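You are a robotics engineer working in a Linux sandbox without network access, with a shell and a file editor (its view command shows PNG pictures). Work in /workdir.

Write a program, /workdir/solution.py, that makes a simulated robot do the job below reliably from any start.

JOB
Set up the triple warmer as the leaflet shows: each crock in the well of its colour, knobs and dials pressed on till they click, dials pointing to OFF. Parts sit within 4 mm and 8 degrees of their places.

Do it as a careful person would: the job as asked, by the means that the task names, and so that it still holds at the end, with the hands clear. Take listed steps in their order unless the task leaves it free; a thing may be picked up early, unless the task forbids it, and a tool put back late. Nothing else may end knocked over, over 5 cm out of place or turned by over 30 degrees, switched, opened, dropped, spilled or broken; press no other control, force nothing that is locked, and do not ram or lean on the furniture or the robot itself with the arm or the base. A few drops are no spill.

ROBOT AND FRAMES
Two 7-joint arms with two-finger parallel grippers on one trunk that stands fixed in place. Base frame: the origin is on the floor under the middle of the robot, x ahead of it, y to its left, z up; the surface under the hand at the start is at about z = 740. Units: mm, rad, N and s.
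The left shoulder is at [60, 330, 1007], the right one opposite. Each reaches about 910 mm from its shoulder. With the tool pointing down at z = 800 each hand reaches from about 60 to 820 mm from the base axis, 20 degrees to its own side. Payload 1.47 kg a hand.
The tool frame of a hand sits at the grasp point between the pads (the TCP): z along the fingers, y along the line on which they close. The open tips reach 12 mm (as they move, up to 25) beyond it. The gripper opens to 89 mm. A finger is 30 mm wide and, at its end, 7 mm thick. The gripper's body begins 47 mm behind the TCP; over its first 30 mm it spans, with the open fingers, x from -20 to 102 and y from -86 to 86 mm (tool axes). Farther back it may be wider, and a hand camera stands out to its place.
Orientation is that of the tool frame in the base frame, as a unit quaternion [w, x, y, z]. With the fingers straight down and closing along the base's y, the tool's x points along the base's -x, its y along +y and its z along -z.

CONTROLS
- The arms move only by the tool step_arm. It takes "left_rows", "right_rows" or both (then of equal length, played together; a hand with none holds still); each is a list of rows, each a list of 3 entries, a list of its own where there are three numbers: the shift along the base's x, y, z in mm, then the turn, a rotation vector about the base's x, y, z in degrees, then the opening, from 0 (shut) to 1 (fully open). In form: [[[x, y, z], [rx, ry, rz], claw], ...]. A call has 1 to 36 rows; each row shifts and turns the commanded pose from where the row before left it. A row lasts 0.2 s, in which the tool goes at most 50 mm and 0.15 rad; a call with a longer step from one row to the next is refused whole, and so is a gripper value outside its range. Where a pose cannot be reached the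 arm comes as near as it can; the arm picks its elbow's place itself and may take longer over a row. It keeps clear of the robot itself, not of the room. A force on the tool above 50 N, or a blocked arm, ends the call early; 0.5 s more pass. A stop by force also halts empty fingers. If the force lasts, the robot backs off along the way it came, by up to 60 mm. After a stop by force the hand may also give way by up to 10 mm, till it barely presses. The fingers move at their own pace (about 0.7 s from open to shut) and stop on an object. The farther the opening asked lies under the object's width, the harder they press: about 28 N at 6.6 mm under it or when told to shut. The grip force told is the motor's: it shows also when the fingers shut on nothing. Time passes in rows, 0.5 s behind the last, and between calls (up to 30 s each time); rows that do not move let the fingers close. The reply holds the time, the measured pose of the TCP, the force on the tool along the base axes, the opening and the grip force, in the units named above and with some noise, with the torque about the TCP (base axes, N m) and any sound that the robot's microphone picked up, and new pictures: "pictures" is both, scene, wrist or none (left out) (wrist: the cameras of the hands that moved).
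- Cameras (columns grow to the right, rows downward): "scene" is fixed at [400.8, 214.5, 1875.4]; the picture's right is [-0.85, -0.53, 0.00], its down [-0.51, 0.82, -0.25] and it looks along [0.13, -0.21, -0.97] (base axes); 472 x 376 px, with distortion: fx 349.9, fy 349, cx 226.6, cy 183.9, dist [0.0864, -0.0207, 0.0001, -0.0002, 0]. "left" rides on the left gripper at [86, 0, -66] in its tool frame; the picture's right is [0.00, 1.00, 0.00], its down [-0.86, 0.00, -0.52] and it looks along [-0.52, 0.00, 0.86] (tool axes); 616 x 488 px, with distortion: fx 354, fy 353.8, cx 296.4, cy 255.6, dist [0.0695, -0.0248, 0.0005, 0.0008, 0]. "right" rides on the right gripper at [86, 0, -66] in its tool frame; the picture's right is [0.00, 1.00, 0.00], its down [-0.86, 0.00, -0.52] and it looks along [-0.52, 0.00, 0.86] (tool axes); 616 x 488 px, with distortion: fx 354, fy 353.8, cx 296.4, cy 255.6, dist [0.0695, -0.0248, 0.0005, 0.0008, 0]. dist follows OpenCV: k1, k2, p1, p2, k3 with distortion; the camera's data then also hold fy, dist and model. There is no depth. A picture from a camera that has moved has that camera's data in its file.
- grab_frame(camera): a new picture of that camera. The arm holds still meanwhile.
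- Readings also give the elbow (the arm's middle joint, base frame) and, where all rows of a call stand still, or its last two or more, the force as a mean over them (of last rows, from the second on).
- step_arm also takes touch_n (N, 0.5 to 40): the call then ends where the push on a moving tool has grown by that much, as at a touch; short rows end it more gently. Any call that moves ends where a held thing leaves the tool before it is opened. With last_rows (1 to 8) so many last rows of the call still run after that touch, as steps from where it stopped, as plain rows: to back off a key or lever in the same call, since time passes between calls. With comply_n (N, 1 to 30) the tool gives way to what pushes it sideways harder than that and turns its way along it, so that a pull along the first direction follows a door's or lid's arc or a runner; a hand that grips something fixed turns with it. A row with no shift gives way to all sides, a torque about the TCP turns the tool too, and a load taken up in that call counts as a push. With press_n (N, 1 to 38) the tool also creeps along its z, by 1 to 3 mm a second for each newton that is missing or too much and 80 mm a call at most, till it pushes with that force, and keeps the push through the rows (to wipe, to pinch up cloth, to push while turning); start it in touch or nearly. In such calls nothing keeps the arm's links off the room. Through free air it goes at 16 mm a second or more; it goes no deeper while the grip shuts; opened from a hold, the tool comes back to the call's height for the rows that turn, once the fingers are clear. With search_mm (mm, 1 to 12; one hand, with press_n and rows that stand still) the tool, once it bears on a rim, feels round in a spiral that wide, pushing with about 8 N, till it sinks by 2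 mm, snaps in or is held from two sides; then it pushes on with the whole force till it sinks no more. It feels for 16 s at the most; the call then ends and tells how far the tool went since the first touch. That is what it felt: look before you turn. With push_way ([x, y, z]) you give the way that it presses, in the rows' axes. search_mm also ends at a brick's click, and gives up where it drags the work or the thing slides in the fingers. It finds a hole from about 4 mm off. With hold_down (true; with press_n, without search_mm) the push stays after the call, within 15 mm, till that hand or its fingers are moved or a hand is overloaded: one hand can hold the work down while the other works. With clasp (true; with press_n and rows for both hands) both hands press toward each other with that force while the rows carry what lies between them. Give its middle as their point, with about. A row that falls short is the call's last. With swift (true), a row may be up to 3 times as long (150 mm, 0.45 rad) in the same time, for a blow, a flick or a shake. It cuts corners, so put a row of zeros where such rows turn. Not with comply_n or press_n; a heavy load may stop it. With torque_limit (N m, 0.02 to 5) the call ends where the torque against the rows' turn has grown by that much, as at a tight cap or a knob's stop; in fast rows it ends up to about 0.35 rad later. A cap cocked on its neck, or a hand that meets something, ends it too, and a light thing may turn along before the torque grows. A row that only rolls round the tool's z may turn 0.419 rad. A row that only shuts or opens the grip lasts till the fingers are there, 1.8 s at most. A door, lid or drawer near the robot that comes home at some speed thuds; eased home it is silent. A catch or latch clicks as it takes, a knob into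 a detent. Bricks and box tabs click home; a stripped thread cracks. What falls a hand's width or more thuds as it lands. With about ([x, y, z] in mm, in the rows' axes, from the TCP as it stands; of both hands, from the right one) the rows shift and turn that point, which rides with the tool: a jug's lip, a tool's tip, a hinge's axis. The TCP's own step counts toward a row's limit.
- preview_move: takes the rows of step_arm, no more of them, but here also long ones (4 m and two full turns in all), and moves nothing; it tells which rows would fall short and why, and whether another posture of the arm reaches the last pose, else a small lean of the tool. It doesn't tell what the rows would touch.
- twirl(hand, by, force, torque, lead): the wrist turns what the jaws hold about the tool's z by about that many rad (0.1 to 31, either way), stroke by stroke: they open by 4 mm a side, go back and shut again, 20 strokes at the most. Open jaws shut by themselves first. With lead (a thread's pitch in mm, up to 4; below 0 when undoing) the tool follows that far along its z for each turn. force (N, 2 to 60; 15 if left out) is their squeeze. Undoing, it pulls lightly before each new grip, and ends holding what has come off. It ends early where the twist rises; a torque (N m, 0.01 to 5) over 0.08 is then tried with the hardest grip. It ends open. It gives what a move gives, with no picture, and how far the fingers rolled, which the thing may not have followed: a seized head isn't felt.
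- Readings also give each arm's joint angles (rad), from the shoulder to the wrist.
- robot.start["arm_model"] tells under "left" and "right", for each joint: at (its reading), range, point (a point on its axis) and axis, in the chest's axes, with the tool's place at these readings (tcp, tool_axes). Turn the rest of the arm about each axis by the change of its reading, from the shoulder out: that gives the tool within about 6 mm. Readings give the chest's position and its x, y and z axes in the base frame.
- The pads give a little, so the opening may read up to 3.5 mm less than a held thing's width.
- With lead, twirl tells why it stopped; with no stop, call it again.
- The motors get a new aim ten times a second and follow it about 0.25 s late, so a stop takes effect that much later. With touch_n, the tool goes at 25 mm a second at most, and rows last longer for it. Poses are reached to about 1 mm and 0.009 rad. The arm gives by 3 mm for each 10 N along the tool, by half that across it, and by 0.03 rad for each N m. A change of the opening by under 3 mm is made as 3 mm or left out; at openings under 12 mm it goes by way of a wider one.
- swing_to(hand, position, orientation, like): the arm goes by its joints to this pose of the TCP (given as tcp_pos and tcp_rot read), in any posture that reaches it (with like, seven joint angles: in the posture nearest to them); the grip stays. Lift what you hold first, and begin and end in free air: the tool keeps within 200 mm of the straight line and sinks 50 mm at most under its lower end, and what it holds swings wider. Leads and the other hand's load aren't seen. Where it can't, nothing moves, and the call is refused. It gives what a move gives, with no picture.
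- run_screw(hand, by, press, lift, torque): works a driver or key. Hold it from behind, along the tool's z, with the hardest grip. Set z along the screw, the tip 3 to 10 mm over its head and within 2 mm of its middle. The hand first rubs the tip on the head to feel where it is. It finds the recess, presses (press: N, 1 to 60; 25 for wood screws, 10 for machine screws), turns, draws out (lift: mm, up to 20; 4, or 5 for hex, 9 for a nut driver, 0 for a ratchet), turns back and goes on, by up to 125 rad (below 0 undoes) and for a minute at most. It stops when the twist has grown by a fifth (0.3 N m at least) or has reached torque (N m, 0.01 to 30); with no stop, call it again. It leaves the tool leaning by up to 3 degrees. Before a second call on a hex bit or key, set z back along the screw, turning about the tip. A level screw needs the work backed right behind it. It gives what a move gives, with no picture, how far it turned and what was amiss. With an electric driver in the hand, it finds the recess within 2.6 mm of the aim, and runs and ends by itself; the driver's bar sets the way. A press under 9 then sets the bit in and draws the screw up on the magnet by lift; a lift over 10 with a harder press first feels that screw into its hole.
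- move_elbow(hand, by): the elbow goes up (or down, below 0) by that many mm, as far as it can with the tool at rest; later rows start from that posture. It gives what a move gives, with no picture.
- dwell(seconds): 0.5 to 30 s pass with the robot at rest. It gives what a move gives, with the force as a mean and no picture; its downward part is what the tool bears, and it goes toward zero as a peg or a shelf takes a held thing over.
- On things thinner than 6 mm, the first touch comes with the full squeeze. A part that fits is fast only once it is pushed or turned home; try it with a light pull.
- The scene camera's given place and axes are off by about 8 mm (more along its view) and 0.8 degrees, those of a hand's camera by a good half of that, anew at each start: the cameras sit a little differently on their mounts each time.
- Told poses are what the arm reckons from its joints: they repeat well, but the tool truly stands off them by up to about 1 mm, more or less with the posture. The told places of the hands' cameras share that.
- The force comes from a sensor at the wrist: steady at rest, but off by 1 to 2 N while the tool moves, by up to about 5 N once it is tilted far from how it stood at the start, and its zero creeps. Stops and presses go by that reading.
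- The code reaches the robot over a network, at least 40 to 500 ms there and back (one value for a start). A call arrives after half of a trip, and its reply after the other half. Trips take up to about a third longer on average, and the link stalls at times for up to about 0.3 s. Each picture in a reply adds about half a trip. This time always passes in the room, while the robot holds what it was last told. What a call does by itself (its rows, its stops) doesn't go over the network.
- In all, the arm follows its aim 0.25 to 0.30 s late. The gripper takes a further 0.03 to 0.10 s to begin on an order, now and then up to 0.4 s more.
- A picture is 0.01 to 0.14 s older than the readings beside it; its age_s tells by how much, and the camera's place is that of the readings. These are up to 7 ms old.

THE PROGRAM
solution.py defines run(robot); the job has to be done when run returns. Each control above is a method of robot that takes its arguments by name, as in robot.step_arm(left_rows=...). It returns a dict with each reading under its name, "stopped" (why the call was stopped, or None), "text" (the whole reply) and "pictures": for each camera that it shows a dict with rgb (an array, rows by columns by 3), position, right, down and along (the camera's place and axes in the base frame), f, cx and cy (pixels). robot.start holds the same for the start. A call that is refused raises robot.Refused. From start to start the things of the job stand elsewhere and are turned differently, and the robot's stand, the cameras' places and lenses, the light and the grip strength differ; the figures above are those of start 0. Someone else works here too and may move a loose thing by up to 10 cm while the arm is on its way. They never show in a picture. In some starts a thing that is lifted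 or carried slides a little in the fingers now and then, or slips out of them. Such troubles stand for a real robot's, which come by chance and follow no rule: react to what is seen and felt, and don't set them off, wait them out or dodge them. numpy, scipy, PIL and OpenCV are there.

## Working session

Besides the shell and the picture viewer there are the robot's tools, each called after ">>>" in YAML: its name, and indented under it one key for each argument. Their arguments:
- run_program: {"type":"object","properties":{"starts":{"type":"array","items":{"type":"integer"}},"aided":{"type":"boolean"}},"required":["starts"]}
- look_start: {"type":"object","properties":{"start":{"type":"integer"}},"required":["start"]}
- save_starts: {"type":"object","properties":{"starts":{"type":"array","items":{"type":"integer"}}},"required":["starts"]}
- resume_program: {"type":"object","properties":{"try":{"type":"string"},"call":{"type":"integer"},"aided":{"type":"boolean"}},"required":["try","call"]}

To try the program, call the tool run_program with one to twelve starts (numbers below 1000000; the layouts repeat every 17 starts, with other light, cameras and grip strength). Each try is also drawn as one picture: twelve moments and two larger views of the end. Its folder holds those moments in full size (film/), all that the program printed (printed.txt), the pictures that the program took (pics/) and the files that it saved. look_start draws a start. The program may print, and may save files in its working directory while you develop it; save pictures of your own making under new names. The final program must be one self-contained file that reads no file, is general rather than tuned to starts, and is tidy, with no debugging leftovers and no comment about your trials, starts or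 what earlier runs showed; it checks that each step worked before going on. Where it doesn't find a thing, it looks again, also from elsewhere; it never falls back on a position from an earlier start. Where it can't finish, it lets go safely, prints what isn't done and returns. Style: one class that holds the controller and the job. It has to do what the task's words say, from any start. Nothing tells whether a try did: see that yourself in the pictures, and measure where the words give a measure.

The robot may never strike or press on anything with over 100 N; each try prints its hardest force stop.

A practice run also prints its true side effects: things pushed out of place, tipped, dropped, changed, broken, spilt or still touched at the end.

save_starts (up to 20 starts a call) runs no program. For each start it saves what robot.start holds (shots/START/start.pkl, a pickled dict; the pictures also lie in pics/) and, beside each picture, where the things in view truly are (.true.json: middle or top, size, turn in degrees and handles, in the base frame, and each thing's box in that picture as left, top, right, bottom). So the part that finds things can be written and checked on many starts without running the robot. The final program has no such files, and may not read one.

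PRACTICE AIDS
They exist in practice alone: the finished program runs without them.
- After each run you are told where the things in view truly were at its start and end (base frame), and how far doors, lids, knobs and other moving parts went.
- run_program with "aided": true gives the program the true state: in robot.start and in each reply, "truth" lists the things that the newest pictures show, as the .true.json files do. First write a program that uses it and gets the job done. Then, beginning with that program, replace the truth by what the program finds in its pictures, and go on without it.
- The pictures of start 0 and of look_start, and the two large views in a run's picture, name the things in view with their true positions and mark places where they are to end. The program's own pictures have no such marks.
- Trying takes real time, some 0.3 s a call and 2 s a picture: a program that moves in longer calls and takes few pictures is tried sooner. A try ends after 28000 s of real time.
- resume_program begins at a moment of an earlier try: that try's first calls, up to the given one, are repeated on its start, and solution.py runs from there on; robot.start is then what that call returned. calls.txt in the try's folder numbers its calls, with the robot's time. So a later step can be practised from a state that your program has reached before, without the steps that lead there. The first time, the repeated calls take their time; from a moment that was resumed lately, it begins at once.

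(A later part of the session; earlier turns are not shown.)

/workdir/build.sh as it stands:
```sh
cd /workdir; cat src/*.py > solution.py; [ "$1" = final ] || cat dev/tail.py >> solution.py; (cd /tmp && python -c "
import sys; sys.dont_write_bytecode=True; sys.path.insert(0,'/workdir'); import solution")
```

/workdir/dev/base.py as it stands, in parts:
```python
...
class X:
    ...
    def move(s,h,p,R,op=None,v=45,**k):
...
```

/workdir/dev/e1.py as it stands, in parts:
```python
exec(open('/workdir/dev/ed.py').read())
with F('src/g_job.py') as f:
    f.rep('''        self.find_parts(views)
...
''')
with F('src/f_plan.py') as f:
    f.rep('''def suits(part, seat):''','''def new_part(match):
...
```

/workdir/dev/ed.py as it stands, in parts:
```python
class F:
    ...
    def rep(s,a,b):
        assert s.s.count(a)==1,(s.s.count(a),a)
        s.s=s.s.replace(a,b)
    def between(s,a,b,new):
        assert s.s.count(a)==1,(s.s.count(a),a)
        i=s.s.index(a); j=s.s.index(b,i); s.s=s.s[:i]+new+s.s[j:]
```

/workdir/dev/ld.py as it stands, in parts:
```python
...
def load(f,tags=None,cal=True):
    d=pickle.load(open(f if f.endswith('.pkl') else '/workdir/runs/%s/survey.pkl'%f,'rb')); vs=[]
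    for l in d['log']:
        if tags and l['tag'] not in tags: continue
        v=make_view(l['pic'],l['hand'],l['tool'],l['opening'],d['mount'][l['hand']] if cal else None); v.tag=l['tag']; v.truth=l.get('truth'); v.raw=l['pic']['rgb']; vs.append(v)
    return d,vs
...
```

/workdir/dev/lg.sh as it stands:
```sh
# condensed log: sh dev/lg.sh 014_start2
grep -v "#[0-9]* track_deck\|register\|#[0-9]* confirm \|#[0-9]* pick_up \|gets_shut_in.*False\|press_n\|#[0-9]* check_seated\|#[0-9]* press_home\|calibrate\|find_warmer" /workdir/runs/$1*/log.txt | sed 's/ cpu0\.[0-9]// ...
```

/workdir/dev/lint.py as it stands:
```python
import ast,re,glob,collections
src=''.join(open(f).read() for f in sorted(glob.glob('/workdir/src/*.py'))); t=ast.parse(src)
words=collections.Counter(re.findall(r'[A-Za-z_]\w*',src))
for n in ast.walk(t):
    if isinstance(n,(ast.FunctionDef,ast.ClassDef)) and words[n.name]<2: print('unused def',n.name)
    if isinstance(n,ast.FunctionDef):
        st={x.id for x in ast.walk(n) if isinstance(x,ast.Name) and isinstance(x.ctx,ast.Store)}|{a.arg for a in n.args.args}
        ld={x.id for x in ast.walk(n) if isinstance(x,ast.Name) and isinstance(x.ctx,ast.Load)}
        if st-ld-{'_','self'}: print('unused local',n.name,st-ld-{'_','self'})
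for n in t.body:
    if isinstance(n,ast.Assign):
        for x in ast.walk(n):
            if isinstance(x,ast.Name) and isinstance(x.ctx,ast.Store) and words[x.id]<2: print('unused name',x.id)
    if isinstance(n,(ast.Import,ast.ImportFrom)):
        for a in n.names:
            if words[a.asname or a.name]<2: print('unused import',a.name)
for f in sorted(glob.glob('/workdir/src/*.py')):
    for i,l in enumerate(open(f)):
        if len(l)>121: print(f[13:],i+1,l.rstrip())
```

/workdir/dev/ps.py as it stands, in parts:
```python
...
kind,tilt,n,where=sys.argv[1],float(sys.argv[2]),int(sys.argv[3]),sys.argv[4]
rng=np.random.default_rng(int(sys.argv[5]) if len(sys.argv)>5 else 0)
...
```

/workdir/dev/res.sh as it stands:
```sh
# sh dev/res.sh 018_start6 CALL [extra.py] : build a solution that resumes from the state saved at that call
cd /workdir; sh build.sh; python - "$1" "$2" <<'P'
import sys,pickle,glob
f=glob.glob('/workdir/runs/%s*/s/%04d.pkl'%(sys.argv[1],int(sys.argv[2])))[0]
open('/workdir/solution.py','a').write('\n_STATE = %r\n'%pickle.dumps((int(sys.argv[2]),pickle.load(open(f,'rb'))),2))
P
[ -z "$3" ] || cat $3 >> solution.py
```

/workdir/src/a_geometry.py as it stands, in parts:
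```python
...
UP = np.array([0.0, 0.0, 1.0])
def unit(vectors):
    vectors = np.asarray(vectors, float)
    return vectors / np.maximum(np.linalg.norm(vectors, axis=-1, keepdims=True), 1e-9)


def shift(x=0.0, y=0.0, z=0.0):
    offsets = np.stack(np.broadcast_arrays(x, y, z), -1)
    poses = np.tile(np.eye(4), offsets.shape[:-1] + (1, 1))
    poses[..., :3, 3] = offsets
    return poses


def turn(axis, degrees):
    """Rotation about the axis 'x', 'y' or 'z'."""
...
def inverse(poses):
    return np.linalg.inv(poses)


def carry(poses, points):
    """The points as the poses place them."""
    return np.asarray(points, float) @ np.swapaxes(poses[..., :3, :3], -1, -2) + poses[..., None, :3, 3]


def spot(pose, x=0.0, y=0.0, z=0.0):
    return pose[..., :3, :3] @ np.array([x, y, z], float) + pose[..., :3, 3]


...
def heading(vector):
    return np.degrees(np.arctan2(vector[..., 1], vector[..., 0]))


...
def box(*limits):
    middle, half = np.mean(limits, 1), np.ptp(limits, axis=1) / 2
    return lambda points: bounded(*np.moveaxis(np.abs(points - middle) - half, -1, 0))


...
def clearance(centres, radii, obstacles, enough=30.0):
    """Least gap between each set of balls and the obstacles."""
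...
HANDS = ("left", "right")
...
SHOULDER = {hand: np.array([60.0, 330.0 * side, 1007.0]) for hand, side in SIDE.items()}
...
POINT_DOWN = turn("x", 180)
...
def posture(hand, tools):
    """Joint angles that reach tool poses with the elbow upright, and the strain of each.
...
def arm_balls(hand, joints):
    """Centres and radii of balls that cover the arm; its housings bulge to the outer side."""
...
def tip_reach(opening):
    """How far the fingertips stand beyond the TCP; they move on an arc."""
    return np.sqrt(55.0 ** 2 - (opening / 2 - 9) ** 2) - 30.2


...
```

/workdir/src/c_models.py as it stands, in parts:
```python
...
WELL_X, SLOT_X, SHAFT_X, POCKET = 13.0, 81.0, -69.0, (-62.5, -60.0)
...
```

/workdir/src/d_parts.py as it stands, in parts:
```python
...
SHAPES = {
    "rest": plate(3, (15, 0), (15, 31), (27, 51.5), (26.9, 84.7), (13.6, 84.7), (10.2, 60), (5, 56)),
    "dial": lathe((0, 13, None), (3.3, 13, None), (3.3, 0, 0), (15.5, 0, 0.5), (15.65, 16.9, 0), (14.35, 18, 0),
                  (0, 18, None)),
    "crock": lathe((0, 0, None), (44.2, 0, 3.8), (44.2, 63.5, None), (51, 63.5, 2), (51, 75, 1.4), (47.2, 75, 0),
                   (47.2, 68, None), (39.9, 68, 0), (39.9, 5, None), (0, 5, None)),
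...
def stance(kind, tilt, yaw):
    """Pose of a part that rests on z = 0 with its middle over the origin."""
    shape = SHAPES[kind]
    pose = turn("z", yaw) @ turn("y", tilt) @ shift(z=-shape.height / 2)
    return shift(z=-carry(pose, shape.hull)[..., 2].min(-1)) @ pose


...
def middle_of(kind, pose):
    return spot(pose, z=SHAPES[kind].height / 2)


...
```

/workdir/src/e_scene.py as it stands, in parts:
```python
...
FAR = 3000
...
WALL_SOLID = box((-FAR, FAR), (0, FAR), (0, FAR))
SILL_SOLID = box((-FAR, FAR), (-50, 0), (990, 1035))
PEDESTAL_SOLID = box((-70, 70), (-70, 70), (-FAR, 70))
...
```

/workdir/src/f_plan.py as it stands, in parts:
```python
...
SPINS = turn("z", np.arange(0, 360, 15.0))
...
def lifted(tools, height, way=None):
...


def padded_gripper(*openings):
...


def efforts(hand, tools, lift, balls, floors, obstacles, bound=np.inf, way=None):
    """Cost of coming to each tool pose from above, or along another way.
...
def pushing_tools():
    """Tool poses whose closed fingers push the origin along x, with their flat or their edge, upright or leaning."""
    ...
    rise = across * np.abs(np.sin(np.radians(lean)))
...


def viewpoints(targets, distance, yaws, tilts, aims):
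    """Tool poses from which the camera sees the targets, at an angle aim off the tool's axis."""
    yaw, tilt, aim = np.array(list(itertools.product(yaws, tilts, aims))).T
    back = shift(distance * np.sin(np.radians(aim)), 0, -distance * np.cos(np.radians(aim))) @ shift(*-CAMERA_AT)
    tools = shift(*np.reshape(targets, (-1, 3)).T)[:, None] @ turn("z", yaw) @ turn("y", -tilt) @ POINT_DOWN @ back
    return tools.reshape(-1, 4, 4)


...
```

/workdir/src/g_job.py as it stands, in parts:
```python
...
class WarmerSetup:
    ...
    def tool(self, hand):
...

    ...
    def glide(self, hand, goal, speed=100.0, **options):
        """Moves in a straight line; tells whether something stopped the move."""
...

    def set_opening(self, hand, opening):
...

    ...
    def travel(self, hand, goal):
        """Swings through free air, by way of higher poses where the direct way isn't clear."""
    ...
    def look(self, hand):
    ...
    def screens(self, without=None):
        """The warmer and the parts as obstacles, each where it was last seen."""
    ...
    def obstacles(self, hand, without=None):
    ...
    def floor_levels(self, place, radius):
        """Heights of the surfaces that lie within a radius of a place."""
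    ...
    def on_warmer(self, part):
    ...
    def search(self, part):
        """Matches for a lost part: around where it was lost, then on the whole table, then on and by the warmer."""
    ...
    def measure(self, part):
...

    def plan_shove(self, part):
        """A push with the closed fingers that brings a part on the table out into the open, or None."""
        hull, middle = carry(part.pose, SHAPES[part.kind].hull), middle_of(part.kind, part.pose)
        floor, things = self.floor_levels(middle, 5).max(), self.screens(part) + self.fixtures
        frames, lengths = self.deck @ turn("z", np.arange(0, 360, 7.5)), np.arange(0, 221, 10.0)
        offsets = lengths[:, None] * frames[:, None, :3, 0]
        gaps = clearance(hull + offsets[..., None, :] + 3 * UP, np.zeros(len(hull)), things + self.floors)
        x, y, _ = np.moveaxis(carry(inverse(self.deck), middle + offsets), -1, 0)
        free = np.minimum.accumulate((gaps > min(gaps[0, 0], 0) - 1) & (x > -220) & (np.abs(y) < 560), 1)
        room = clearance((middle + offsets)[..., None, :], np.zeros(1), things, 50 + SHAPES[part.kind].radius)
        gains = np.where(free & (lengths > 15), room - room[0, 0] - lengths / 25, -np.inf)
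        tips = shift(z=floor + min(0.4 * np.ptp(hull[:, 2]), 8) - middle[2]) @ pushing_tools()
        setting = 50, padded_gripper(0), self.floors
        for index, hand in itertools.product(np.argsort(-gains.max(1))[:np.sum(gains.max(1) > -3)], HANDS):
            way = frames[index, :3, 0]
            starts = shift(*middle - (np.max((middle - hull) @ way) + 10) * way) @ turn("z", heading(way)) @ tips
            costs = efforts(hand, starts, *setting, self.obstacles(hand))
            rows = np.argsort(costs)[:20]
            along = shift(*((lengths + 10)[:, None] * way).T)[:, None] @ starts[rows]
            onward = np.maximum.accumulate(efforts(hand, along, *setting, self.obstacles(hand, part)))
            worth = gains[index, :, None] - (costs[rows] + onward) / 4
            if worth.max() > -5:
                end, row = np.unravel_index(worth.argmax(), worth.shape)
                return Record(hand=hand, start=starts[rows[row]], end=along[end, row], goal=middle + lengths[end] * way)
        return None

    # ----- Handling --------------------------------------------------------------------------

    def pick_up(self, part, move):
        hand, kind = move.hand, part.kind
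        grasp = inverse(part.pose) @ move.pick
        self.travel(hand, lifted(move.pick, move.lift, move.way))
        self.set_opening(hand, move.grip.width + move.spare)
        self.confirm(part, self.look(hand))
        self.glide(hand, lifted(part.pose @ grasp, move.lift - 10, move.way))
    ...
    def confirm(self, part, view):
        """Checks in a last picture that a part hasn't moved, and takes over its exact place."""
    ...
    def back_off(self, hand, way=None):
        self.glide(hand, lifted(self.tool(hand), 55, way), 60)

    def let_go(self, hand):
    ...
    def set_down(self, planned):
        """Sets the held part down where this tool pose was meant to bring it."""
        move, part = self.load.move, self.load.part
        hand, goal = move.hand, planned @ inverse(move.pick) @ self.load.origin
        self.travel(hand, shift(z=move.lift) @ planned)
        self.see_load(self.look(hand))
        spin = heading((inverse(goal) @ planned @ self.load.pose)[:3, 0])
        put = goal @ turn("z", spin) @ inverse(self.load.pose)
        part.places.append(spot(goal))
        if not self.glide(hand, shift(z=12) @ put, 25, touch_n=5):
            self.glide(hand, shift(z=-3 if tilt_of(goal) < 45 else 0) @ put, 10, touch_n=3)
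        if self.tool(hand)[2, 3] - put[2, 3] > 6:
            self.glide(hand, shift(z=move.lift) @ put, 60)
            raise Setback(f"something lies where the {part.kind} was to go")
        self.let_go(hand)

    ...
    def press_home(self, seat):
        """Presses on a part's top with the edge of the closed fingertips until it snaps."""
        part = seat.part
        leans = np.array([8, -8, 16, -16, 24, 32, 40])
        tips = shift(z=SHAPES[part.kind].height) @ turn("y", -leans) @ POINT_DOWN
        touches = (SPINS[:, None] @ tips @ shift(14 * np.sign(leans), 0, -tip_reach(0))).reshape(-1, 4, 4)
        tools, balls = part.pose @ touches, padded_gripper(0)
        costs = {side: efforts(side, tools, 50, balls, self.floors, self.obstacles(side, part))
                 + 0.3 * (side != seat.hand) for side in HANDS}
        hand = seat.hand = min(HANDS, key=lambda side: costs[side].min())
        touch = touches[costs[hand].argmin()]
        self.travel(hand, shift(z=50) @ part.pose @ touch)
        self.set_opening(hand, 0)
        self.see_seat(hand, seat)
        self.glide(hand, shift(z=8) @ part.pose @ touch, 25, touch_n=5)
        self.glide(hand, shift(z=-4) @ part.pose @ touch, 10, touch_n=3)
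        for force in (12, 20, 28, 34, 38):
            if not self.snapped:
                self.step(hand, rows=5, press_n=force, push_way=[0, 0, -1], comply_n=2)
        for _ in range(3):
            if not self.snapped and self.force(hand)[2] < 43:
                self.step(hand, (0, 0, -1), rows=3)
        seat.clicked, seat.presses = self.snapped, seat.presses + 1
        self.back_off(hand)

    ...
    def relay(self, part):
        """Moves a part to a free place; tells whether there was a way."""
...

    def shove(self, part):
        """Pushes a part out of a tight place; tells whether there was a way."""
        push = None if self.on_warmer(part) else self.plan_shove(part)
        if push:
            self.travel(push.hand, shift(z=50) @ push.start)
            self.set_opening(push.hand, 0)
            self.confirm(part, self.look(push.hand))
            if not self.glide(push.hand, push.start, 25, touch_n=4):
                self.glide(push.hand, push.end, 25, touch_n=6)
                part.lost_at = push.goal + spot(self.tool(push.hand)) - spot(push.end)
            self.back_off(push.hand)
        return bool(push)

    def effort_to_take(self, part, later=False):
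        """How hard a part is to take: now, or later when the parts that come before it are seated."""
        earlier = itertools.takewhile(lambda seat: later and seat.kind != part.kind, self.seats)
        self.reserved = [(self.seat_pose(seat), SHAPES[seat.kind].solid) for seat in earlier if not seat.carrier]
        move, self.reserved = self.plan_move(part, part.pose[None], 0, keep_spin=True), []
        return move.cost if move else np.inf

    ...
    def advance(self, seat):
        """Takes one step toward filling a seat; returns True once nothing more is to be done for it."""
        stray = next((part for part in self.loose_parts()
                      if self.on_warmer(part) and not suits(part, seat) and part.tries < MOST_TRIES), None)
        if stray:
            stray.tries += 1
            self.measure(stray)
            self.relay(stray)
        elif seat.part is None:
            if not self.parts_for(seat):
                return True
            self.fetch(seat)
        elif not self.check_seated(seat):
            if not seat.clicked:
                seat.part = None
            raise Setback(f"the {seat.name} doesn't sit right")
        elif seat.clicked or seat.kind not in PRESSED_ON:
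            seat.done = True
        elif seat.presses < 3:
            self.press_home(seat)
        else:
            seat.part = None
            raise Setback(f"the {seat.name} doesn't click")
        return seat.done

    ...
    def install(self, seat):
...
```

View /workdir/dev/a.jpg

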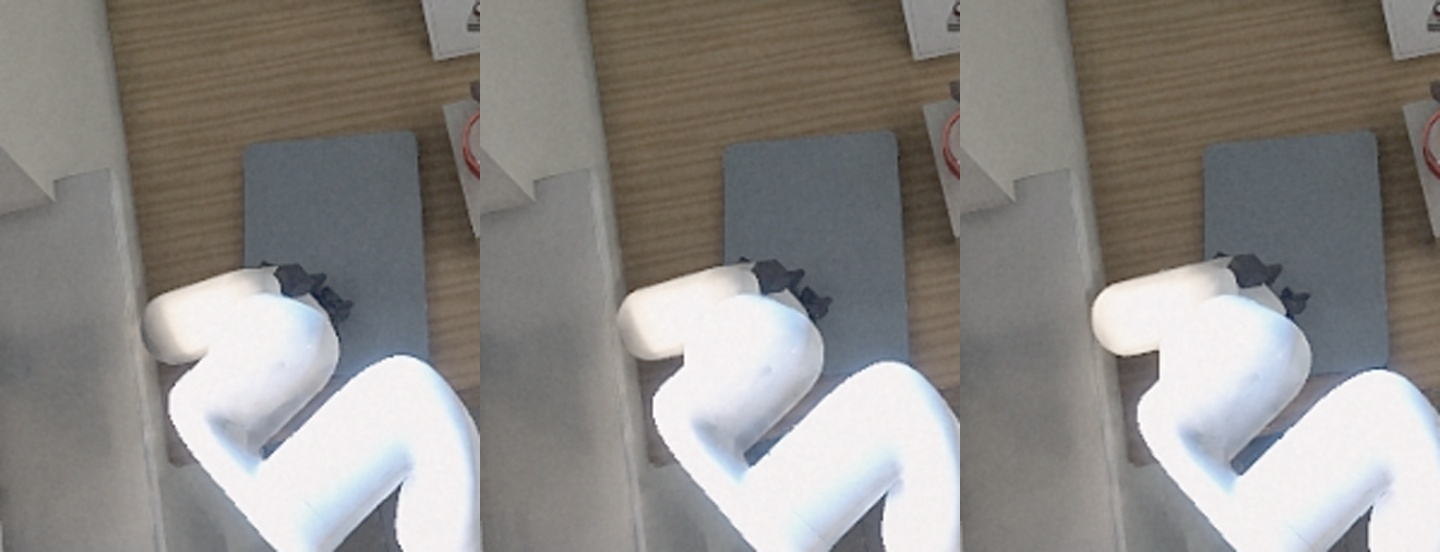

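```bash
cd /workdir && sh dev/lg.sh 031_start122 | cut -c1-230 | awk '{print}' | sed -n 1,400p | grep -n "" | sed -n '/#16[0-9] /,/#33[0-9] /p' | head -75; cat dev/q39.py
```

```text
23:#160 see_load view53 ->  held [ -0.8   0.9 -81. ] lean 0.2 roll -0.2 spin 179.7
24:   #163 T4 <583.7 12.9 868.3 t179.5 h-0> F [-0.5  0.4  0.4] op 54.1 stop13
25:   sits_in [view54] True [  0.3   0.4  -0.2   0.6  -0.3 179.5] 0.64
26:#172 locate dial<539.5 128.5 750.2 t0.2 h-82> -> True 
27:#172 plan_seating dial<539.5 128.5 750.2 t0.2 h-82> green dial -> move(right c1.0 lean0 w31 sp14 pick<539.5 128.6 779.6 t179.8 h115> put<433.5 -226.9 838.2 t180.0 h-73>) 
28:   #182 swing_to {} <493.6 -150.9 930.1 t180.0 h-27> F [-1.   0.5 -1. ] op 0.0 stopped (right hand): the held thing left the tool; the comm ['heard: thud']
29:#192 comb dial [view58 view59 view60 view61 view62] [ 493.6 -150.9  930.1] -> [dial<509.1 -132.3 761.5 t1.1 h102> s0.77 dial<384.0 -61.8 757.0 t54.6 h-169> s0.55 dial<383.9 -82.4 755.3 t54.7 h-169> s0
30:#198 locate dial<509.1 -132.5 761.5 t0.2 h148> -> True  cpu1.1
31:#198 find_again dial<509.1 -132.5 761.5 t0.2 h148> ->   cpu8.9
32:#202 locate dial<508.9 -132.3 761.6 t0.2 h148> -> True 
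33:#202 plan_seating dial<508.9 -132.3 761.6 t0.2 h148> green dial ->   cpu2.3
34:#202 plan_relay dial<508.9 -132.3 761.6 t0.2 h148> ->   cpu11.3
35:#202 shove dial<508.9 -132.3 761.6 t0.2 h148> -> False 
36:#206 locate dial<509.2 -132.6 761.2 t0.1 h149> -> True 
37:#206 plan_seating dial<509.2 -132.6 761.2 t0.1 h149> green dial ->   cpu2.2
38:#206 plan_relay dial<509.2 -132.6 761.2 t0.1 h149> ->   cpu10.8
39:#206 shove dial<509.2 -132.6 761.2 t0.1 h149> -> False 
40:#210 locate dial<509.1 -132.8 761.3 t0.2 h148> -> True 
41:#210 plan_seating dial<509.1 -132.8 761.3 t0.2 h148> green dial ->   cpu2.1
42:#210 plan_relay dial<509.1 -132.8 761.3 t0.2 h148> ->   cpu10.8
43:#210 shove dial<509.1 -132.8 761.3 t0.2 h148> -> False 
44:#215 locate dial<521.9 374.3 739.9 t0.1 h137> -> True 
45:#215 plan_seating dial<521.9 374.3 739.9 t0.1 h137> green dial -> move(left c6.1 lean40 w31 sp14 pick<515.2 370.5 771.1 t140.1 h30> put<426.1 -224.6 840.0 t140.0 h-18>) 
46:   REFUSED swing_to it found no way there; nothing moved
47:   REFUSED swing_to it found no way there; nothing moved
48:#228 see_load view75 ->  held [-12.    0.5 -25.4] lean 41.8 roll 0.1 spin 107.3
49:#230 see_load view76 ->  held [-11.3   0.4 -24.6] lean 41.8 roll 0.1 spin 107.9
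50:   #233 T4 <427.7 -225.3 840.2 t138.1 h-23> F [-0.1  0.5  1.2] op 30.8 stop6
51:#237 see_load view77 ->  held [-16.6   0.7 -26.6] lean 48.6 roll 0.1 spin 103.0
52:#239 see_load view78 ->  held [-16.4   0.4 -27. ] lean 46.4 roll -0.0 spin 103.3
53:   #242 T4 <425.7 -225.0 848.2 t133.7 h-20> F [-0.9  1.   0.8] op 30.8 stop5
54:   sits_in [view79] True [-0.2  0.2  0.   0.   0.   0.1] 0.47
55:   #253 T3 <433.9 -235.2 854.9 t164.0 h-90> F [-0.2  0.4  0.9] op 0.0 stop6
56:   sits_in [view81] False [-0.2  0.2 -0.   0.  -0.   0.1] 0.40
57:   sits_in [view82 view83 view84] True [ 0.2 -0.2  0.  -0.   0.   0.1] 0.58
58:#271 locate dial<595.1 371.5 740.3 t0.1 h152> -> True 
59:#271 plan_seating dial<595.1 371.5 740.3 t0.1 h152> cream dial -> move(left c1.8 lean-20 w31 sp14 pick<595.4 371.2 772.9 t160.0 h-51> put<434.4 -108.3 841.0 t160.0 h-113>) 
60:#281 see_load view88 ->  held [ 11.1  -1.7 -32.9] lean -20.2 roll -0.2 spin -157.0
61:#283 see_load view89 ->  held [ 11.4  -0.8 -32.7] lean -20.1 roll -0.1 spin -156.9
62:   #286 T4 <434.2 -108.6 843.7 t160.0 h-112> F [0.2 0.9 1. ] op 30.8 stop8
63:   sits_in [view90] True [ 0.4  0.3  0.  -0.   0.  -0.3] 0.55
64:   #294 T3 <431.4 -97.4 853.5 t172.0 h-75> F [0.3 0.5 1. ] op 0.0 stop5
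65:   sits_in [view92] True [-0.   0.4  0.   0.  -0.  -0.3] 0.55
66:#305 locate dial<508.5 -132.5 761.2 t0.2 h148> -> True 
67:#305 plan_seating dial<508.5 -132.5 761.2 t0.2 h148> red dial ->   cpu2.7
68:#305 plan_relay dial<508.5 -132.5 761.2 t0.2 h148> ->   cpu12.4
69:#305 shove dial<508.5 -132.5 761.2 t0.2 h148> -> False 
70:#309 locate dial<508.7 -132.3 761.5 t0.3 h148> -> True 
71:#309 plan_seating dial<508.7 -132.3 761.5 t0.3 h148> red dial ->   cpu2.5
72:#309 plan_relay dial<508.7 -132.3 761.5 t0.3 h148> ->   cpu12.2
73:#309 shove dial<508.7 -132.3 761.5 t0.3 h148> -> False 
74:#313 locate dial<508.7 -132.3 761.4 t0.1 h148> -> True 
75:#313 plan_seating dial<508.7 -132.3 761.4 t0.1 h148> red dial ->   cpu2.5
76:#313 plan_relay dial<508.7 -132.3 761.4 t0.1 h148> ->   cpu12.3
77:#313 shove dial<508.7 -132.3 761.4 t0.1 h148> -> False 
78:#317 locate dial<508.8 -132.3 761.3 t0.2 h147> -> True 
79:#317 plan_seating dial<508.8 -132.3 761.3 t0.2 h147> red dial ->   cpu2.8
80:#317 plan_relay dial<508.8 -132.3 761.3 t0.2 h147> ->   cpu13.2
81:#317 shove dial<508.8 -132.3 761.3 t0.2 h147> -> False 
82:#321 locate dial<508.7 -132.3 761.3 t0.1 h148> -> True 
83:#321 plan_seating dial<508.7 -132.3 761.3 t0.1 h148> red dial ->   cpu2.7
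84:#321 plan_relay dial<508.7 -132.3 761.3 t0.1 h148> ->   cpu13.2
85:#321 shove dial<508.7 -132.3 761.3 t0.1 h148> -> False 
86:#325 locate dial<508.7 -132.4 761.3 t0.2 h148> -> True 
87:#325 plan_seating dial<508.7 -132.4 761.3 t0.2 h148> red dial ->   cpu2.6
88:#325 plan_relay dial<508.7 -132.4 761.3 t0.2 h148> ->   cpu12.3
89:#325 shove dial<508.7 -132.4 761.3 t0.2 h148> -> False 
90:#330 locate crock<347.1 371.4 745.8 t7.8 h-2> -> True 
# crops of a part: run, kind, x, y, views...
exec(open('dev/ld.py').read())
run,k=sys.argv[1:3]; xy=np.array(sys.argv[3:5],float); ims=[]
for n in map(int,sys.argv[5:]):
    v=lv(run,n); d=v.d
    pose=v.tool@d['load'][1] if d['load'] else min([p for kk,p,l in d['parts'] if kk==k],key=lambda p:np.linalg.norm(p[:2,3]-xy))
    ims.append(lab(crop(v,pose,SHAPES[k],240,size=SHAPES[k].radius*1.8),n))
sheet(ims,4)
```

```bash
cd /workdir && cat dev/ps.py; sed -n 1,75p src/d_parts.py; grep -h "THUD\|thud" runs/0[12]*/log.txt runs/03*/log.txt | wc -l; ls runs | wc -l
```

```text
# planning simulator: python dev/ps.py kind tilt n where(table|deck) [seed]
exec(open('dev/ld.py').read())
import os
kind,tilt,n,where=sys.argv[1],float(sys.argv[2]),int(sys.argv[3]),sys.argv[4]
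rng=np.random.default_rng(int(sys.argv[5]) if len(sys.argv)>5 else 0)
def states(kind):
    out=[]
    for f in sorted(glob.glob('runs/019*/s/0*.pkl')+glob.glob('runs/02[1-9]*/s/0*.pkl')):
        d=pickle.load(open(f,'rb')); s=next((s for s in d['seats'] if not s.done),None)
        if s and s.kind==kind and s.part is None and all(p.lost_at is None for p in d['parts']) and len(d['parts'])==16: out.append((f.split('/')[1],int(f[-8:-4])))
    return out
S=states(kind); res=[]
def fd(p): return '(%d %d %d t%d)'%(*spot(p),tilt_of(p))
while len(res)<n:
    run,call=S[rng.integers(len(S))]; w=restore(run,call)
    if w.board is not None: w.ridges=[(w.board @ shift(x, y), RIDGE_SOLID) for x in (-6.5, 6.5) for y in HOLDERS]
    for p in w.parts: p.tries=0; p.places=[]
    seat=next(s for s in w.seats if not s.done); part=w.parts_for(seat)[0]
    for _ in range(2000):
        f=rng.random(); c=(1-f)*spot(part.pose)+f*spot(w.seat_pose(seat))+rng.normal(0,60,3)
        if os.environ.get('NEAR') and not 0<WARMER_BLOCK(spot(inverse(w.deck),*c)*[1,1,0]-[0,0,30])<SHAPES[kind].radius+20: continue
        lv_=w.floor_levels(c,SHAPES[kind].radius*.5); z=lv_.max()
        if (z>800)!=(where=='deck') or len(lv_)>1: continue
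        pose=shift(c[0],c[1],z)@turn('z',rng.random()*360)@stance(kind,tilt,0); h=carry(pose,SHAPES[kind].hull)
        if clearance(h,np.zeros(len(h)),w.screens(part)+w.floors+w.fixtures)>-.6: break
    else: continue
    part.pose=pose; loc=spot(inverse(w.deck),*middle_of(kind,pose)); txt='%s deck(%d %d) ax%d '%(run[4:],loc[0],loc[1],heading(pose[:3,2])); ok=0; t=time.time()
    for k in range(1,7):
        m=w.plan_seating(part,seat)
        if m: txt+='SEAT %s c%.1f w%d tl%d>%d'%(m.hand[0],m.cost,m.grip.width,180-tilt_of(m.pick),180-tilt_of(m.put)); ok=k; break
        m=w.plan_relay(part)
        if not m:
            s=None if w.on_warmer(part) else w.plan_shove(part)
            if not s: txt+='STUCK'; break
            o=s.goal-middle_of(kind,part.pose); part.pose=shift(*o)@part.pose; txt+='{shove %d %d}'%tuple(o[:2]); continue
        part.pose=m.put@inverse(m.pick)@part.pose; part.places.append(spot(part.pose))
        txt+='[%s c%.1f w%d tl%d>%d]%s '%(m.hand[0],m.cost,m.grip.width,180-tilt_of(m.pick),180-tilt_of(m.put),fd(part.pose))
        t0=tilt_of(part.pose)
        if kind!='rest':
            t1=0 if t0<30 else RESTING_TILTS[kind][-2] if kind in('knob','cup','dial') else t0
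            part.pose=shift(*middle_of(kind,part.pose)[:2],w.floor_levels(spot(part.pose),1).max())@stance(kind,t1,heading(part.pose[:3,2]) if t1 else 0)
    res.append(ok)
    if not ok or ok>2+(tilt>150) or os.environ.get('V'): print(txt,'%.0fs'%(time.time()-t))
print(kind,tilt,where,'moves',np.bincount(res))
# ---------------------------------------------------------------------------------------------
# The parts.  A part's frame lies in the middle of its foot, z toward its top.
# ---------------------------------------------------------------------------------------------

def lathe(*profile):
    """Shape of a turned part.  The profile lists r, z and the corner's radius, out along the foot
    and back over the top; a radius of None marks a corner that shows no edge."""
    corners = np.array([corner[:2] for corner in profile], float)
    sides = unit(np.roll(corners, -1, 0) - corners)
    normals = np.c_[sides[:, 1], -sides[:, 0]]
    cuts = np.array([[0.8 * (corner[2] or 0)] for corner in profile])
    chamfered = np.hstack([corners - cuts * np.roll(sides, 1, 0), corners + cuts * sides]).reshape(-1, 2)
    field = polygon_field(np.where((chamfered == 0) & [True, False], -30, chamfered))

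    def solid(points):
        return field(np.hypot(points[..., 0], points[..., 1]), points[..., 2])

    def rim(index, eye):
        corner, fillet, before, after = corners[index], profile[index][2], normals[index - 1], normals[index]
        points, tangents = circle(*corner)
        outward, sight = np.cross(tangents, UP), eye - points
        sight = np.c_[np.sum(sight * outward, 1), sight[:, 2]]
        first, second = sight @ before, sight @ after
        skyline = first * second < 0
        normal = unit(np.where(skyline[:, None], np.abs(np.c_[second, first]) @ [before, after], before + after))
        inset = fillet * (normal - (before + after) / (1 + before @ after))
        shown = skyline | ((first > 0) & (fillet < 1.5))
        return (points + inset[:, :1] * outward + inset[:, 1:] * UP)[shown], tangents[shown]

    def flanks(index, eye):
        (r0, z0), (r1, z1), (out, up) = corners[index], corners[index + 1], normals[index]
        cosine = (out * r0 + up * (z0 - eye[2])) / (out * np.hypot(*eye[:2]) + 1e-9)
        angles = heading(eye) + np.degrees(np.arccos(cosine)) * np.array([1, -1]) if abs(cosine) < 0.9 else []
        return [placed(turn("z", angle), line((r0, 0, z0 + 1), (r1, 0, z1 - 1))) for angle in angles]

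    def outline(eye):
        curves = [rim(i, eye) for i, corner in enumerate(profile) if corner[2] is not None]
        for i in range(len(profile) - 1):
            if profile[i + 1][1] - profile[i][1] > 5:
                curves += flanks(i, eye)
        return unhidden(joined(curves), solid, eye)

    hull = np.vstack([circle(r, z)[0][::3] for r, z in corners if r > 0])
    return Record(solid=solid, outline=outline, hull=hull, radius=corners[:, 0].max(), height=corners[:, 1].max())


def plate(half_thickness, *half_profile):
    """Shape of a flat, symmetric part; the profile lists y and z from the foot upward."""
    right = np.array(half_profile, float)
    corners = np.vstack([right, right[::-1] * [-1, 1]])
    field = polygon_field(corners)
    edges = joined([line((x, *a), (x, *b)) for x in (-half_thickness, half_thickness)
                    for a, b in zip(corners, np.roll(corners, -1, 0))])
    sides = np.cross(edges[1], [1, 0, 0])

    def solid(points):
        return bounded(np.abs(points[..., 0]) - half_thickness, field(points[..., 1], points[..., 2]))

    def outline(eye):
        sight = eye - edges[0]
        skyline = np.sum(sight * sides, 1) * sight[:, 0] * edges[0][:, 0] < 0
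        return unhidden((edges[0][skyline], edges[1][skyline]), solid, eye)

    return Record(solid=solid, outline=outline, hull=edges[0][::4], radius=right[:, 0].max(), height=right[:, 1].max())


def unhidden(curve, solid, eye):
    shown = solid(sight_lines(curve[0], eye, 100)).min(1) > -0.6
    return curve[0][shown], curve[1][shown]


SHAPES = {
    "rest": plate(3, (15, 0), (15, 31), (27, 51.5), (26.9, 84.7), (13.6, 84.7), (10.2, 60), (5, 56)),
    "dial": lathe((0, 13, None), (3.3, 13, None), (3.3, 0, 0), (15.5, 0, 0.5), (15.65, 16.9, 0), (14.35, 18, 0),
                  (0, 18, None)),
3
94
```

```bash
cd /workdir && python - <<'E'
import glob,re
for f in sorted(glob.glob('runs/0*/log.txt')):
    L=open(f).read().split('\n')
    for i,l in enumerate(L):
        if 'left the tool' in l or ('!! ' in l and 'slipped' in l and 'left the tool' not in ''.join(L[max(0,i-3):i]) and 'slipped' not in L[i-1]):
            nxt=next((m for m in L[i:i+30] if 'find_again' in m),'')
            deck=next((m for m in reversed(L[:i]) if 'track_deck' in m or 'calibrate' in m),'')
            d=re.search(r'<([-\d.]+) ([-\d.]+)',deck); p=re.search(r'(\w+)<([-\d.]+) ([-\d.]+) ([-\d.]+) t([\d.]+)',nxt)
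            t=re.search(r'<([-\d.]+) ([-\d.]+) ([-\d.]+)',l)
            if d and p and t: print(f.split('/')[1], p[1], 'lost at %4.0f %4.0f %4.0f'%(float(t[1])-float(d[1]),float(t[2])-float(d[2]),float(t[3])), 'found %4.0f %4.0f %4.0f t%s'%(float(p[2])-float(d[1]),float(p[3])-float(d[2]),float(p[4]),p[5]))
            else: print(f.split('/')[1], l[:90], nxt[:60])
E
```

```text
021_start44 crock lost at   19  431  906 found   19  451  748 t10.7
021_start48 crock lost at  -27  276  880 found  -60  273  750 t0.0
022_start50 crock lost at   83  370  877 found  119  368  750 t0.0
022_start54 crock lost at -168  448  923 found -199  417  750 t0.0
022_start54 crock lost at  128  341  884 found   98  344  750 t0.0
022_start58 knob lost at -200 -530  834 found -253 -622  752 t81.6
023_start57 cup lost at -280 -217  817 found -253 -175  757 t91.5
023_start59 dial lost at -103   48  878 found -125   93  741 t0.1
023_start59 lid lost at -156 -279  853 found -158 -282  749 t0.0
023_start67 crock lost at   83  369  881 found  120  370  750 t0.0
023_start71 crock lost at   85  385  884 found   88  353  750 t0.0
026_start74 lid lost at -172 -288  852 found -172 -296  749 t0.0
026_start78 rest lost at -187   37  892 found -185   37  750 t0.0
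026_start81 crock lost at   97  430  898 found   94  443  750 t0.0
029_start83 lid lost at -230 -406  851 found -232 -404  750 t0.0
029_start84 cup lost at -223   10  853 found -231    8  740 t0.0
029_start90 lid lost at   86 -458  844 found   86 -459  747 t9.8
030_start100 crock lost at  -30  253  901 found  -32  266  750 t0.0
031_start122 rest lost at  -79  -52  928 found  -96  -57  740 t72.2
031_start122 dial lost at   -9  -44  930 found    6  -26  762 t0.2
```

```bash
cd /workdir && cat dev/ed.py && cp -r src dev/src_031 && python - <<'E'
exec(open('/workdir/dev/ed.py').read())
with F('src/e_scene.py') as f:
    f.rep('SILL_SOLID = box((-FAR, FAR), (-50, 0), (990, 1035))','SILL_SOLID = box((-FAR, FAR), (-56, 0), (990, 1035))')
with F('src/f_plan.py') as f:
    f.rep('''def viewpoints(targets''','''def pressing_tools(leans):
    """Tool poses whose closed fingertips touch the origin from above: flat, or with their edge where they lean."""
    tips = turn("y", -np.array(leans)) @ POINT_DOWN @ shift(14 * np.sign(leans), 0, -tip_reach(0))
    return (SPINS[:, None] @ tips).reshape(-1, 4, 4)


def viewpoints(targets''')
with F('src/g_job.py') as f:
    f.between('    def plan_shove(self, part):','    # ----- Handling','''    def shove_gains(self, part, offsets):
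        """How much room a part would gain by each offset of some straight ways, as far as it can slide along them."""
        hull, middle = carry(part.pose, SHAPES[part.kind].hull), middle_of(part.kind, part.pose)
        things, places = self.screens(part) + self.fixtures, (middle + offsets)[..., None, :]
        gaps = clearance(hull + offsets[..., None, :] + 3 * UP, np.zeros(len(hull)), things + self.floors)
        borne = clearance(places - (np.ptp(hull[:, 2]) / 2 + 15) * UP, np.zeros(1), things + self.floors) < 0
        x, y, _ = np.moveaxis(carry(inverse(self.deck), middle + offsets), -1, 0)
        free = np.minimum.accumulate((gaps > min(gaps[0, 0], 0) - 1) & borne & (x > -220) & (np.abs(y) < 560), 1)
        room = clearance(places + 35 * UP, np.zeros(1), things, 50 + SHAPES[part.kind].radius)
        lengths = np.linalg.norm(offsets, axis=-1)
        return np.where(free & (lengths > 5), room - room[0, 0] - lengths / 25, -np.inf)

    def plan_shove(self, part):
        """A stroke of the closed fingers that brings a part into the open, or None.

        They push the part from behind, or else drag it by its top.
        """
        hull, middle = carry(part.pose, SHAPES[part.kind].hull), middle_of(part.kind, part.pose)
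        top = hull[hull[:, 2] > hull[:, 2].max() - 1].mean(0)
        floor = hull[:, 2].min() if self.on_warmer(part) else self.floor_levels(middle, 5).max()
        low_tips = shift(z=floor + min(0.4 * np.ptp(hull[:, 2]), 8) - middle[2]) @ pushing_tools()
        ways = spot(turn("z", heading(self.deck[:3, 0]) + np.arange(0, 360, 7.5)), 1)
        offsets = np.arange(0, 221, 10.0)[:, None] * ways[:, None]
        gains, setting = self.shove_gains(part, offsets), (50, padded_gripper(0), self.floors)
        order = np.argsort(-gains.max(1))[:np.sum(gains.max(1) > -3)]
        for drag, index, hand in itertools.product((False, True), order, HANDS):
            way, others = ways[index], self.obstacles(hand, part)
            behind = shift(*middle - (np.max((middle - hull) @ way) + 10) * way) @ turn("z", heading(way))
            starts = shift(*top) @ pressing_tools([0, 10, -10, 20, -20, 30]) if drag else behind @ low_tips
            costs = efforts(hand, starts, *setting, others if drag else self.obstacles(hand))
            rows = np.argsort(costs)[:20]
            along = shift(*(offsets[index] + (0 if drag else 10) * way).T)[:, None] @ starts[rows]
            onward = np.maximum.accumulate(efforts(hand, along, *setting, others))
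            worth = gains[index, :, None] - (costs[rows] + onward) / 4
            if worth.max() > -5:
                end, row = np.unravel_index(worth.argmax(), worth.shape)
                return Record(hand=hand, drag=drag, start=starts[rows[row]], end=along[end, row],
                              goal=middle + offsets[index, end])
        return None

''')
    f.rep('''        self.glide(hand, lifted(self.tool(hand), 55, way), 60)
''','''        """Draws the hand up; where the arm is blocked in that, it is drawn inward as well."""
        goal = lifted(self.tool(hand), 55, way)
        if self.glide(hand, goal, 60):
            self.glide(hand, shift(*25 * unit((SHOULDER[hand] - spot(goal)) * [1, 1, 0])) @ goal, 25, touch_n=8)
''')
    f.rep('''        part.places.append(spot(goal))
''','''        joints = posture(hand, shift(z=np.array([0, move.lift])) @ put)[0]
        if clearance(*arm_balls(hand, joints), self.fixtures).min() < 8:
            put = shift(*spot(goal) - spot(planned @ self.load.pose)) @ planned
        part.places.append(spot(goal))
''')
    f.rep('''        leans = np.array([8, -8, 16, -16, 24, 32, 40])
        tips = shift(z=SHAPES[part.kind].height) @ turn("y", -leans) @ POINT_DOWN
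        touches = (SPINS[:, None] @ tips @ shift(14 * np.sign(leans), 0, -tip_reach(0))).reshape(-1, 4, 4)
''','''        touches = shift(z=SHAPES[part.kind].height) @ pressing_tools([8, -8, 16, -16, 24, 32, 40])
''')
    f.between('    def shove(self, part):','    def effort_to_take','''    def shove(self, part):
        """Pushes or drags a part out of a tight place; tells whether there was a way."""
        stroke = self.plan_shove(part)
        if stroke:
            hand = stroke.hand
            self.travel(hand, shift(z=50) @ stroke.start)
            self.set_opening(hand, 0)
            self.confirm(part, self.look(hand))
            touched = self.glide(hand, shift(z=-4 * stroke.drag) @ stroke.start, 25, touch_n=3)
            if touched == stroke.drag:
                feel = dict(press_n=3, push_way=[0, 0, -1]) if stroke.drag else dict(touch_n=6)
                self.glide(hand, stroke.end, 25, **feel)
                part.lost_at = stroke.goal + spot(self.tool(hand)) - spot(stroke.end)
            self.back_off(hand)
        return bool(stroke)

''')
    f.rep('''            self.measure(stray)
            self.relay(stray)
''','''            self.measure(stray)
            if not self.relay(stray):
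                self.shove(stray)
''')
E
sed -i 's/s=None if w.on_warmer(part) else w.plan_shove(part)/s=w.plan_shove(part)/; s/txt+=.{shove %d %d}.%tuple(o\[:2\])/txt+="{%s %d %d}"%("drag" if s.drag else "shove",*o[:2])/' dev/ps.py
cat > dev/pw.py <<'E'
# parts in a well
src=open('dev/ps.py').read()
a=src.index('    for _ in range(2000):'); b=src.index('    part.pose=pose; loc=')
src=src[:a]+'''    for _ in range(2000):
        c=spot(w.deck,WELL_X+rng.uniform(-30,30),rng.choice([-120,0,120])+rng.uniform(-30,30),-46)
        pose=shift(*c)@turn('z',rng.random()*360)@stance(kind,tilt,0); h=carry(pose,SHAPES[kind].hull)
        if clearance(h,np.zeros(len(h)),w.screens(part)+w.floors+w.fixtures)>-.6: break
'''+src[b:]
exec(src)
E
sh build.sh; (V=1 OMP_NUM_THREADS=1 timeout 550 python dev/pw.py dial 0 10 deck 1 > dev/o1.txt 2>&1 & V=1 OMP_NUM_THREADS=1 timeout 550 python dev/pw.py dial 90 8 deck 2 > dev/o2.txt 2>&1; wait); cat dev/o1.txt dev/o2.txt
```

```text
class F:
    def __init__(s,f): s.f='/workdir/'+f; s.s=open(s.f).read()
    def __enter__(s): return s
    def __exit__(s,t,*a):
        if t is None: open(s.f,'w').write(s.s)
    def rep(s,a,b):
        assert s.s.count(a)==1,(s.s.count(a),a)
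        s.s=s.s.replace(a,b)
    def between(s,a,b,new):
        assert s.s.count(a)==1,(s.s.count(a),a)
        i=s.s.index(a); j=s.s.index(b,i); s.s=s.s[:i]+new+s.s[j:]
Traceback (most recent call last):
  File "/workdir/dev/pw.py", line 9, in <module>
    exec(src)
    ~~~~^^^^^
  File "<string>", line 12, in <module>
  File "<string>", line 9, in states
EOFError: Ran out of input
Traceback (most recent call last):
  File "/workdir/dev/pw.py", line 9, in <module>
    exec(src)
    ~~~~^^^^^
  File "<string>", line 12, in <module>
  File "<string>", line 9, in states
EOFError: Ran out of input
```

```bash
cd /workdir && df -h /workdir | tail -1; du -sh runs; find runs -name '*.pkl' -size 0 | wc -l; find runs -name '*.pkl' -size 0 | cut -d/ -f2,3 | sort | uniq -c | head -20
```

```text
/dev/vda        252G  8.6G   73G  11% /
7.2G	runs
1
      1 027_start59/s
```

```bash
cd /workdir && find runs -name '*.pkl' -size 0 -delete; (V=1 OMP_NUM_THREADS=1 timeout 550 python dev/pw.py dial 0 10 deck 1 > dev/o1.txt 2>&1 & V=1 OMP_NUM_THREADS=1 timeout 550 python dev/pw.py dial 90 8 deck 2 > dev/o2.txt 2>&1; wait); cat dev/o1.txt dev/o2.txt
```

```text
start62 deck(1 139) ax0 SEAT l c3.4 w31 tl9>10 2s
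start62 deck(15 -104) ax0 {drag -2 -19}SEAT r c1.6 w31 tl0>0 19s
start36 deck(2 -11) ax0 SEAT r c1.6 w31 tl0>0 2s
start80 deck(-8 -17) ax0 {drag 23 18}SEAT l c3.9 w31 tl9>10 16s
start61 deck(28 -120) ax0 SEAT r c1.5 w31 tl0>0 2s
start59 deck(40 -117) ax0 {drag -19 -4}SEAT l c2.1 w31 tl0>0 17s
start76 deck(-7 -119) ax0 {drag 19 2}SEAT r c2.2 w31 tl0>0 15s
start94 deck(20 6) ax0 SEAT r c1.8 w31 tl0>0 2s
start80 deck(-14 117) ax0 {drag 29 4}SEAT l c4.0 w31 tl9>10 13s
start62 deck(21 125) ax0 STUCK 18s
dial 0.0 deck moves [1 4 5]
start82 deck(0 -101) ax33 [r c2.9 w18 tl5>10](490 -297 767 t90) [r c3.9 w31 tl19>58](539 -259 753 t11) SEAT r c1.0 w31 tl0>0 15s
start59 deck(18 22) ax-162 STUCK 16s
start66 deck(6 105) ax-31 [r c3.8 w18 tl0>0](485 -454 767 t90) [r c4.0 w31 tl19>58](554 -412 753 t11) SEAT r c0.9 w31 tl0>0 12s
start62 deck(9 -4) ax-86 [l c3.5 w18 tl9>9](511 374 767 t90) [l c4.0 w31 tl19>57](452 -295 753 t11) SEAT r c1.1 w31 tl0>0 17s
start40 deck(33 -116) ax154 {drag -19 -1}[r c7.0 w31 tl9>68](468 -405 753 t11) SEAT r c1.1 w31 tl0>0 15s
start81 deck(19 -109) ax-106 [r c4.4 w18 tl5>9](517 -388 767 t90) [r c3.8 w31 tl19>58](566 -349 753 t11) SEAT r c0.9 w31 tl0>0 12s
start61 deck(0 -116) ax-19 [r c1.9 w31 tl9>9](489 -468 757 t90) [r c4.1 w31 tl19>58](544 -497 743 t11) SEAT r c0.9 w31 tl0>0 12s
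start59 deck(-10 20) ax-45 STUCK 16s
dial 90.0 deck moves [2 0 0 6]
```

```bash
cd /workdir; ls runs/031_start122/s | head -30 | tr '\n' ' '; cat > dev/x_w.py <<'E'
def _hook(w):
    for p in w.parts: p.tries = 0
    seat = next(s for s in w.seats if not s.done)
    w.install(seat)
    print(seat.name, seat.done)
E
sh dev/res.sh 031_start122 202 dev/x_w.py; python dev/lint.py
```

```text
0000.pkl 0064.pkl 0076.pkl 0118.pkl 0119.pkl 0141.pkl 0142.pkl 0165.pkl 0166.pkl 0182.pkl 0202.pkl 0206.pkl 0210.pkl 0245.pkl 0257.pkl 0266.pkl 0288.pkl 0298.pkl 0299.pkl 0305.pkl 0309.pkl 0313.pkl 0317.pkl 0321.pkl 0325.pkl 0347.pkl 0348.pkl 0432.pkl 0515.pkl 0598.pkl unused local deck_outline {'eye'}
unused def __init__
```

>>> resume_program:
  try: "031_start122"
  call: 202
  aided: true

```text
start 122: the program ran to its end; ended at 794 s after 150 calls; force stops 0; side effects: none; picture: runs/033_start122/film.png
truly, at the start (base frame, mm): triple warmer middle [503.0, -109.0, 780.0], turned -90.0 degrees; small red crock middle [314.0, 148.0, 787.0], turned -137.0 degrees; small lid middle [314.0, -456.0, 764.0], turned -178.0 degrees; lid rest middle [311.0, 9.0, 792.0], turned -88.0 degrees; small cream crock middle [588.0, 233.0, 787.0], turned 94.0 degrees; small lid middle [457.0, -387.0, 764.0], turned -90.0 degrees; lid rest middle [315.0, -76.0, 792.0], turned -88.0 degrees; small green crock middle [348.0, 375.0, 783.0], turned 14.0 degrees; small lid middle [650.0, -469.0, 760.0], turned 77.0 degrees; lid rest middle [319.0, -161.0, 792.0], turned -88.0 degrees; spoon cup middle [267.0, -344.0, 771.0], turned -92.0 degrees; lid knob middle [266.0, -549.0, 753.0], turned 166.0 degrees; grey dial middle [523.0, 373.0, 749.0], turned -42.0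 degrees; lid knob middle [447.0, -612.0, 753.0], turned -95.0 degrees; grey dial middle [596.0, 370.0, 749.0], turned -28.0 degrees; lid knob middle [545.0, -516.0, 763.0], turned -23.0 degrees
truly, at the end (base frame, mm): triple warmer middle [503.0, -109.0, 780.0], turned -90.0 degrees; small red crock middle [314.0, 148.0, 787.0], turned -137.0 degrees; small lid middle [314.0, -456.0, 764.0], turned -178.0 degrees; lid rest middle [584.0, 12.0, 830.0], turned -90.0 degrees; small cream crock middle [588.0, 233.0, 787.0], turned 94.0 degrees; small lid middle [457.0, -387.0, 764.0], turned -90.0 degrees; lid rest middle [585.0, -108.0, 830.0], turned -90.0 degrees; small green crock middle [348.0, 375.0, 783.0], turned 14.0 degrees; small lid middle [650.0, -469.0, 760.0], turned 77.0 degrees; lid rest middle [585.0, -228.0, 830.0], turned 90.0 degrees; spoon cup middle [267.0, -344.0, 771.0], turned -92.0 degrees; lid knob middle [266.0, -549.0, 753.0], turned 166.0 degrees; grey dial middle [435.0, -229.0, 817.0], turned -90.0 degrees; lid knob middle [447.0, -612.0, 753.0], turned -95.0 degrees; lid knob middle [545.0, -516.0, 763.0], turned -23.0 degrees; slotted board middle [316.0, -116.0, 751.0], turned -88.0 degrees
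green dial True
```

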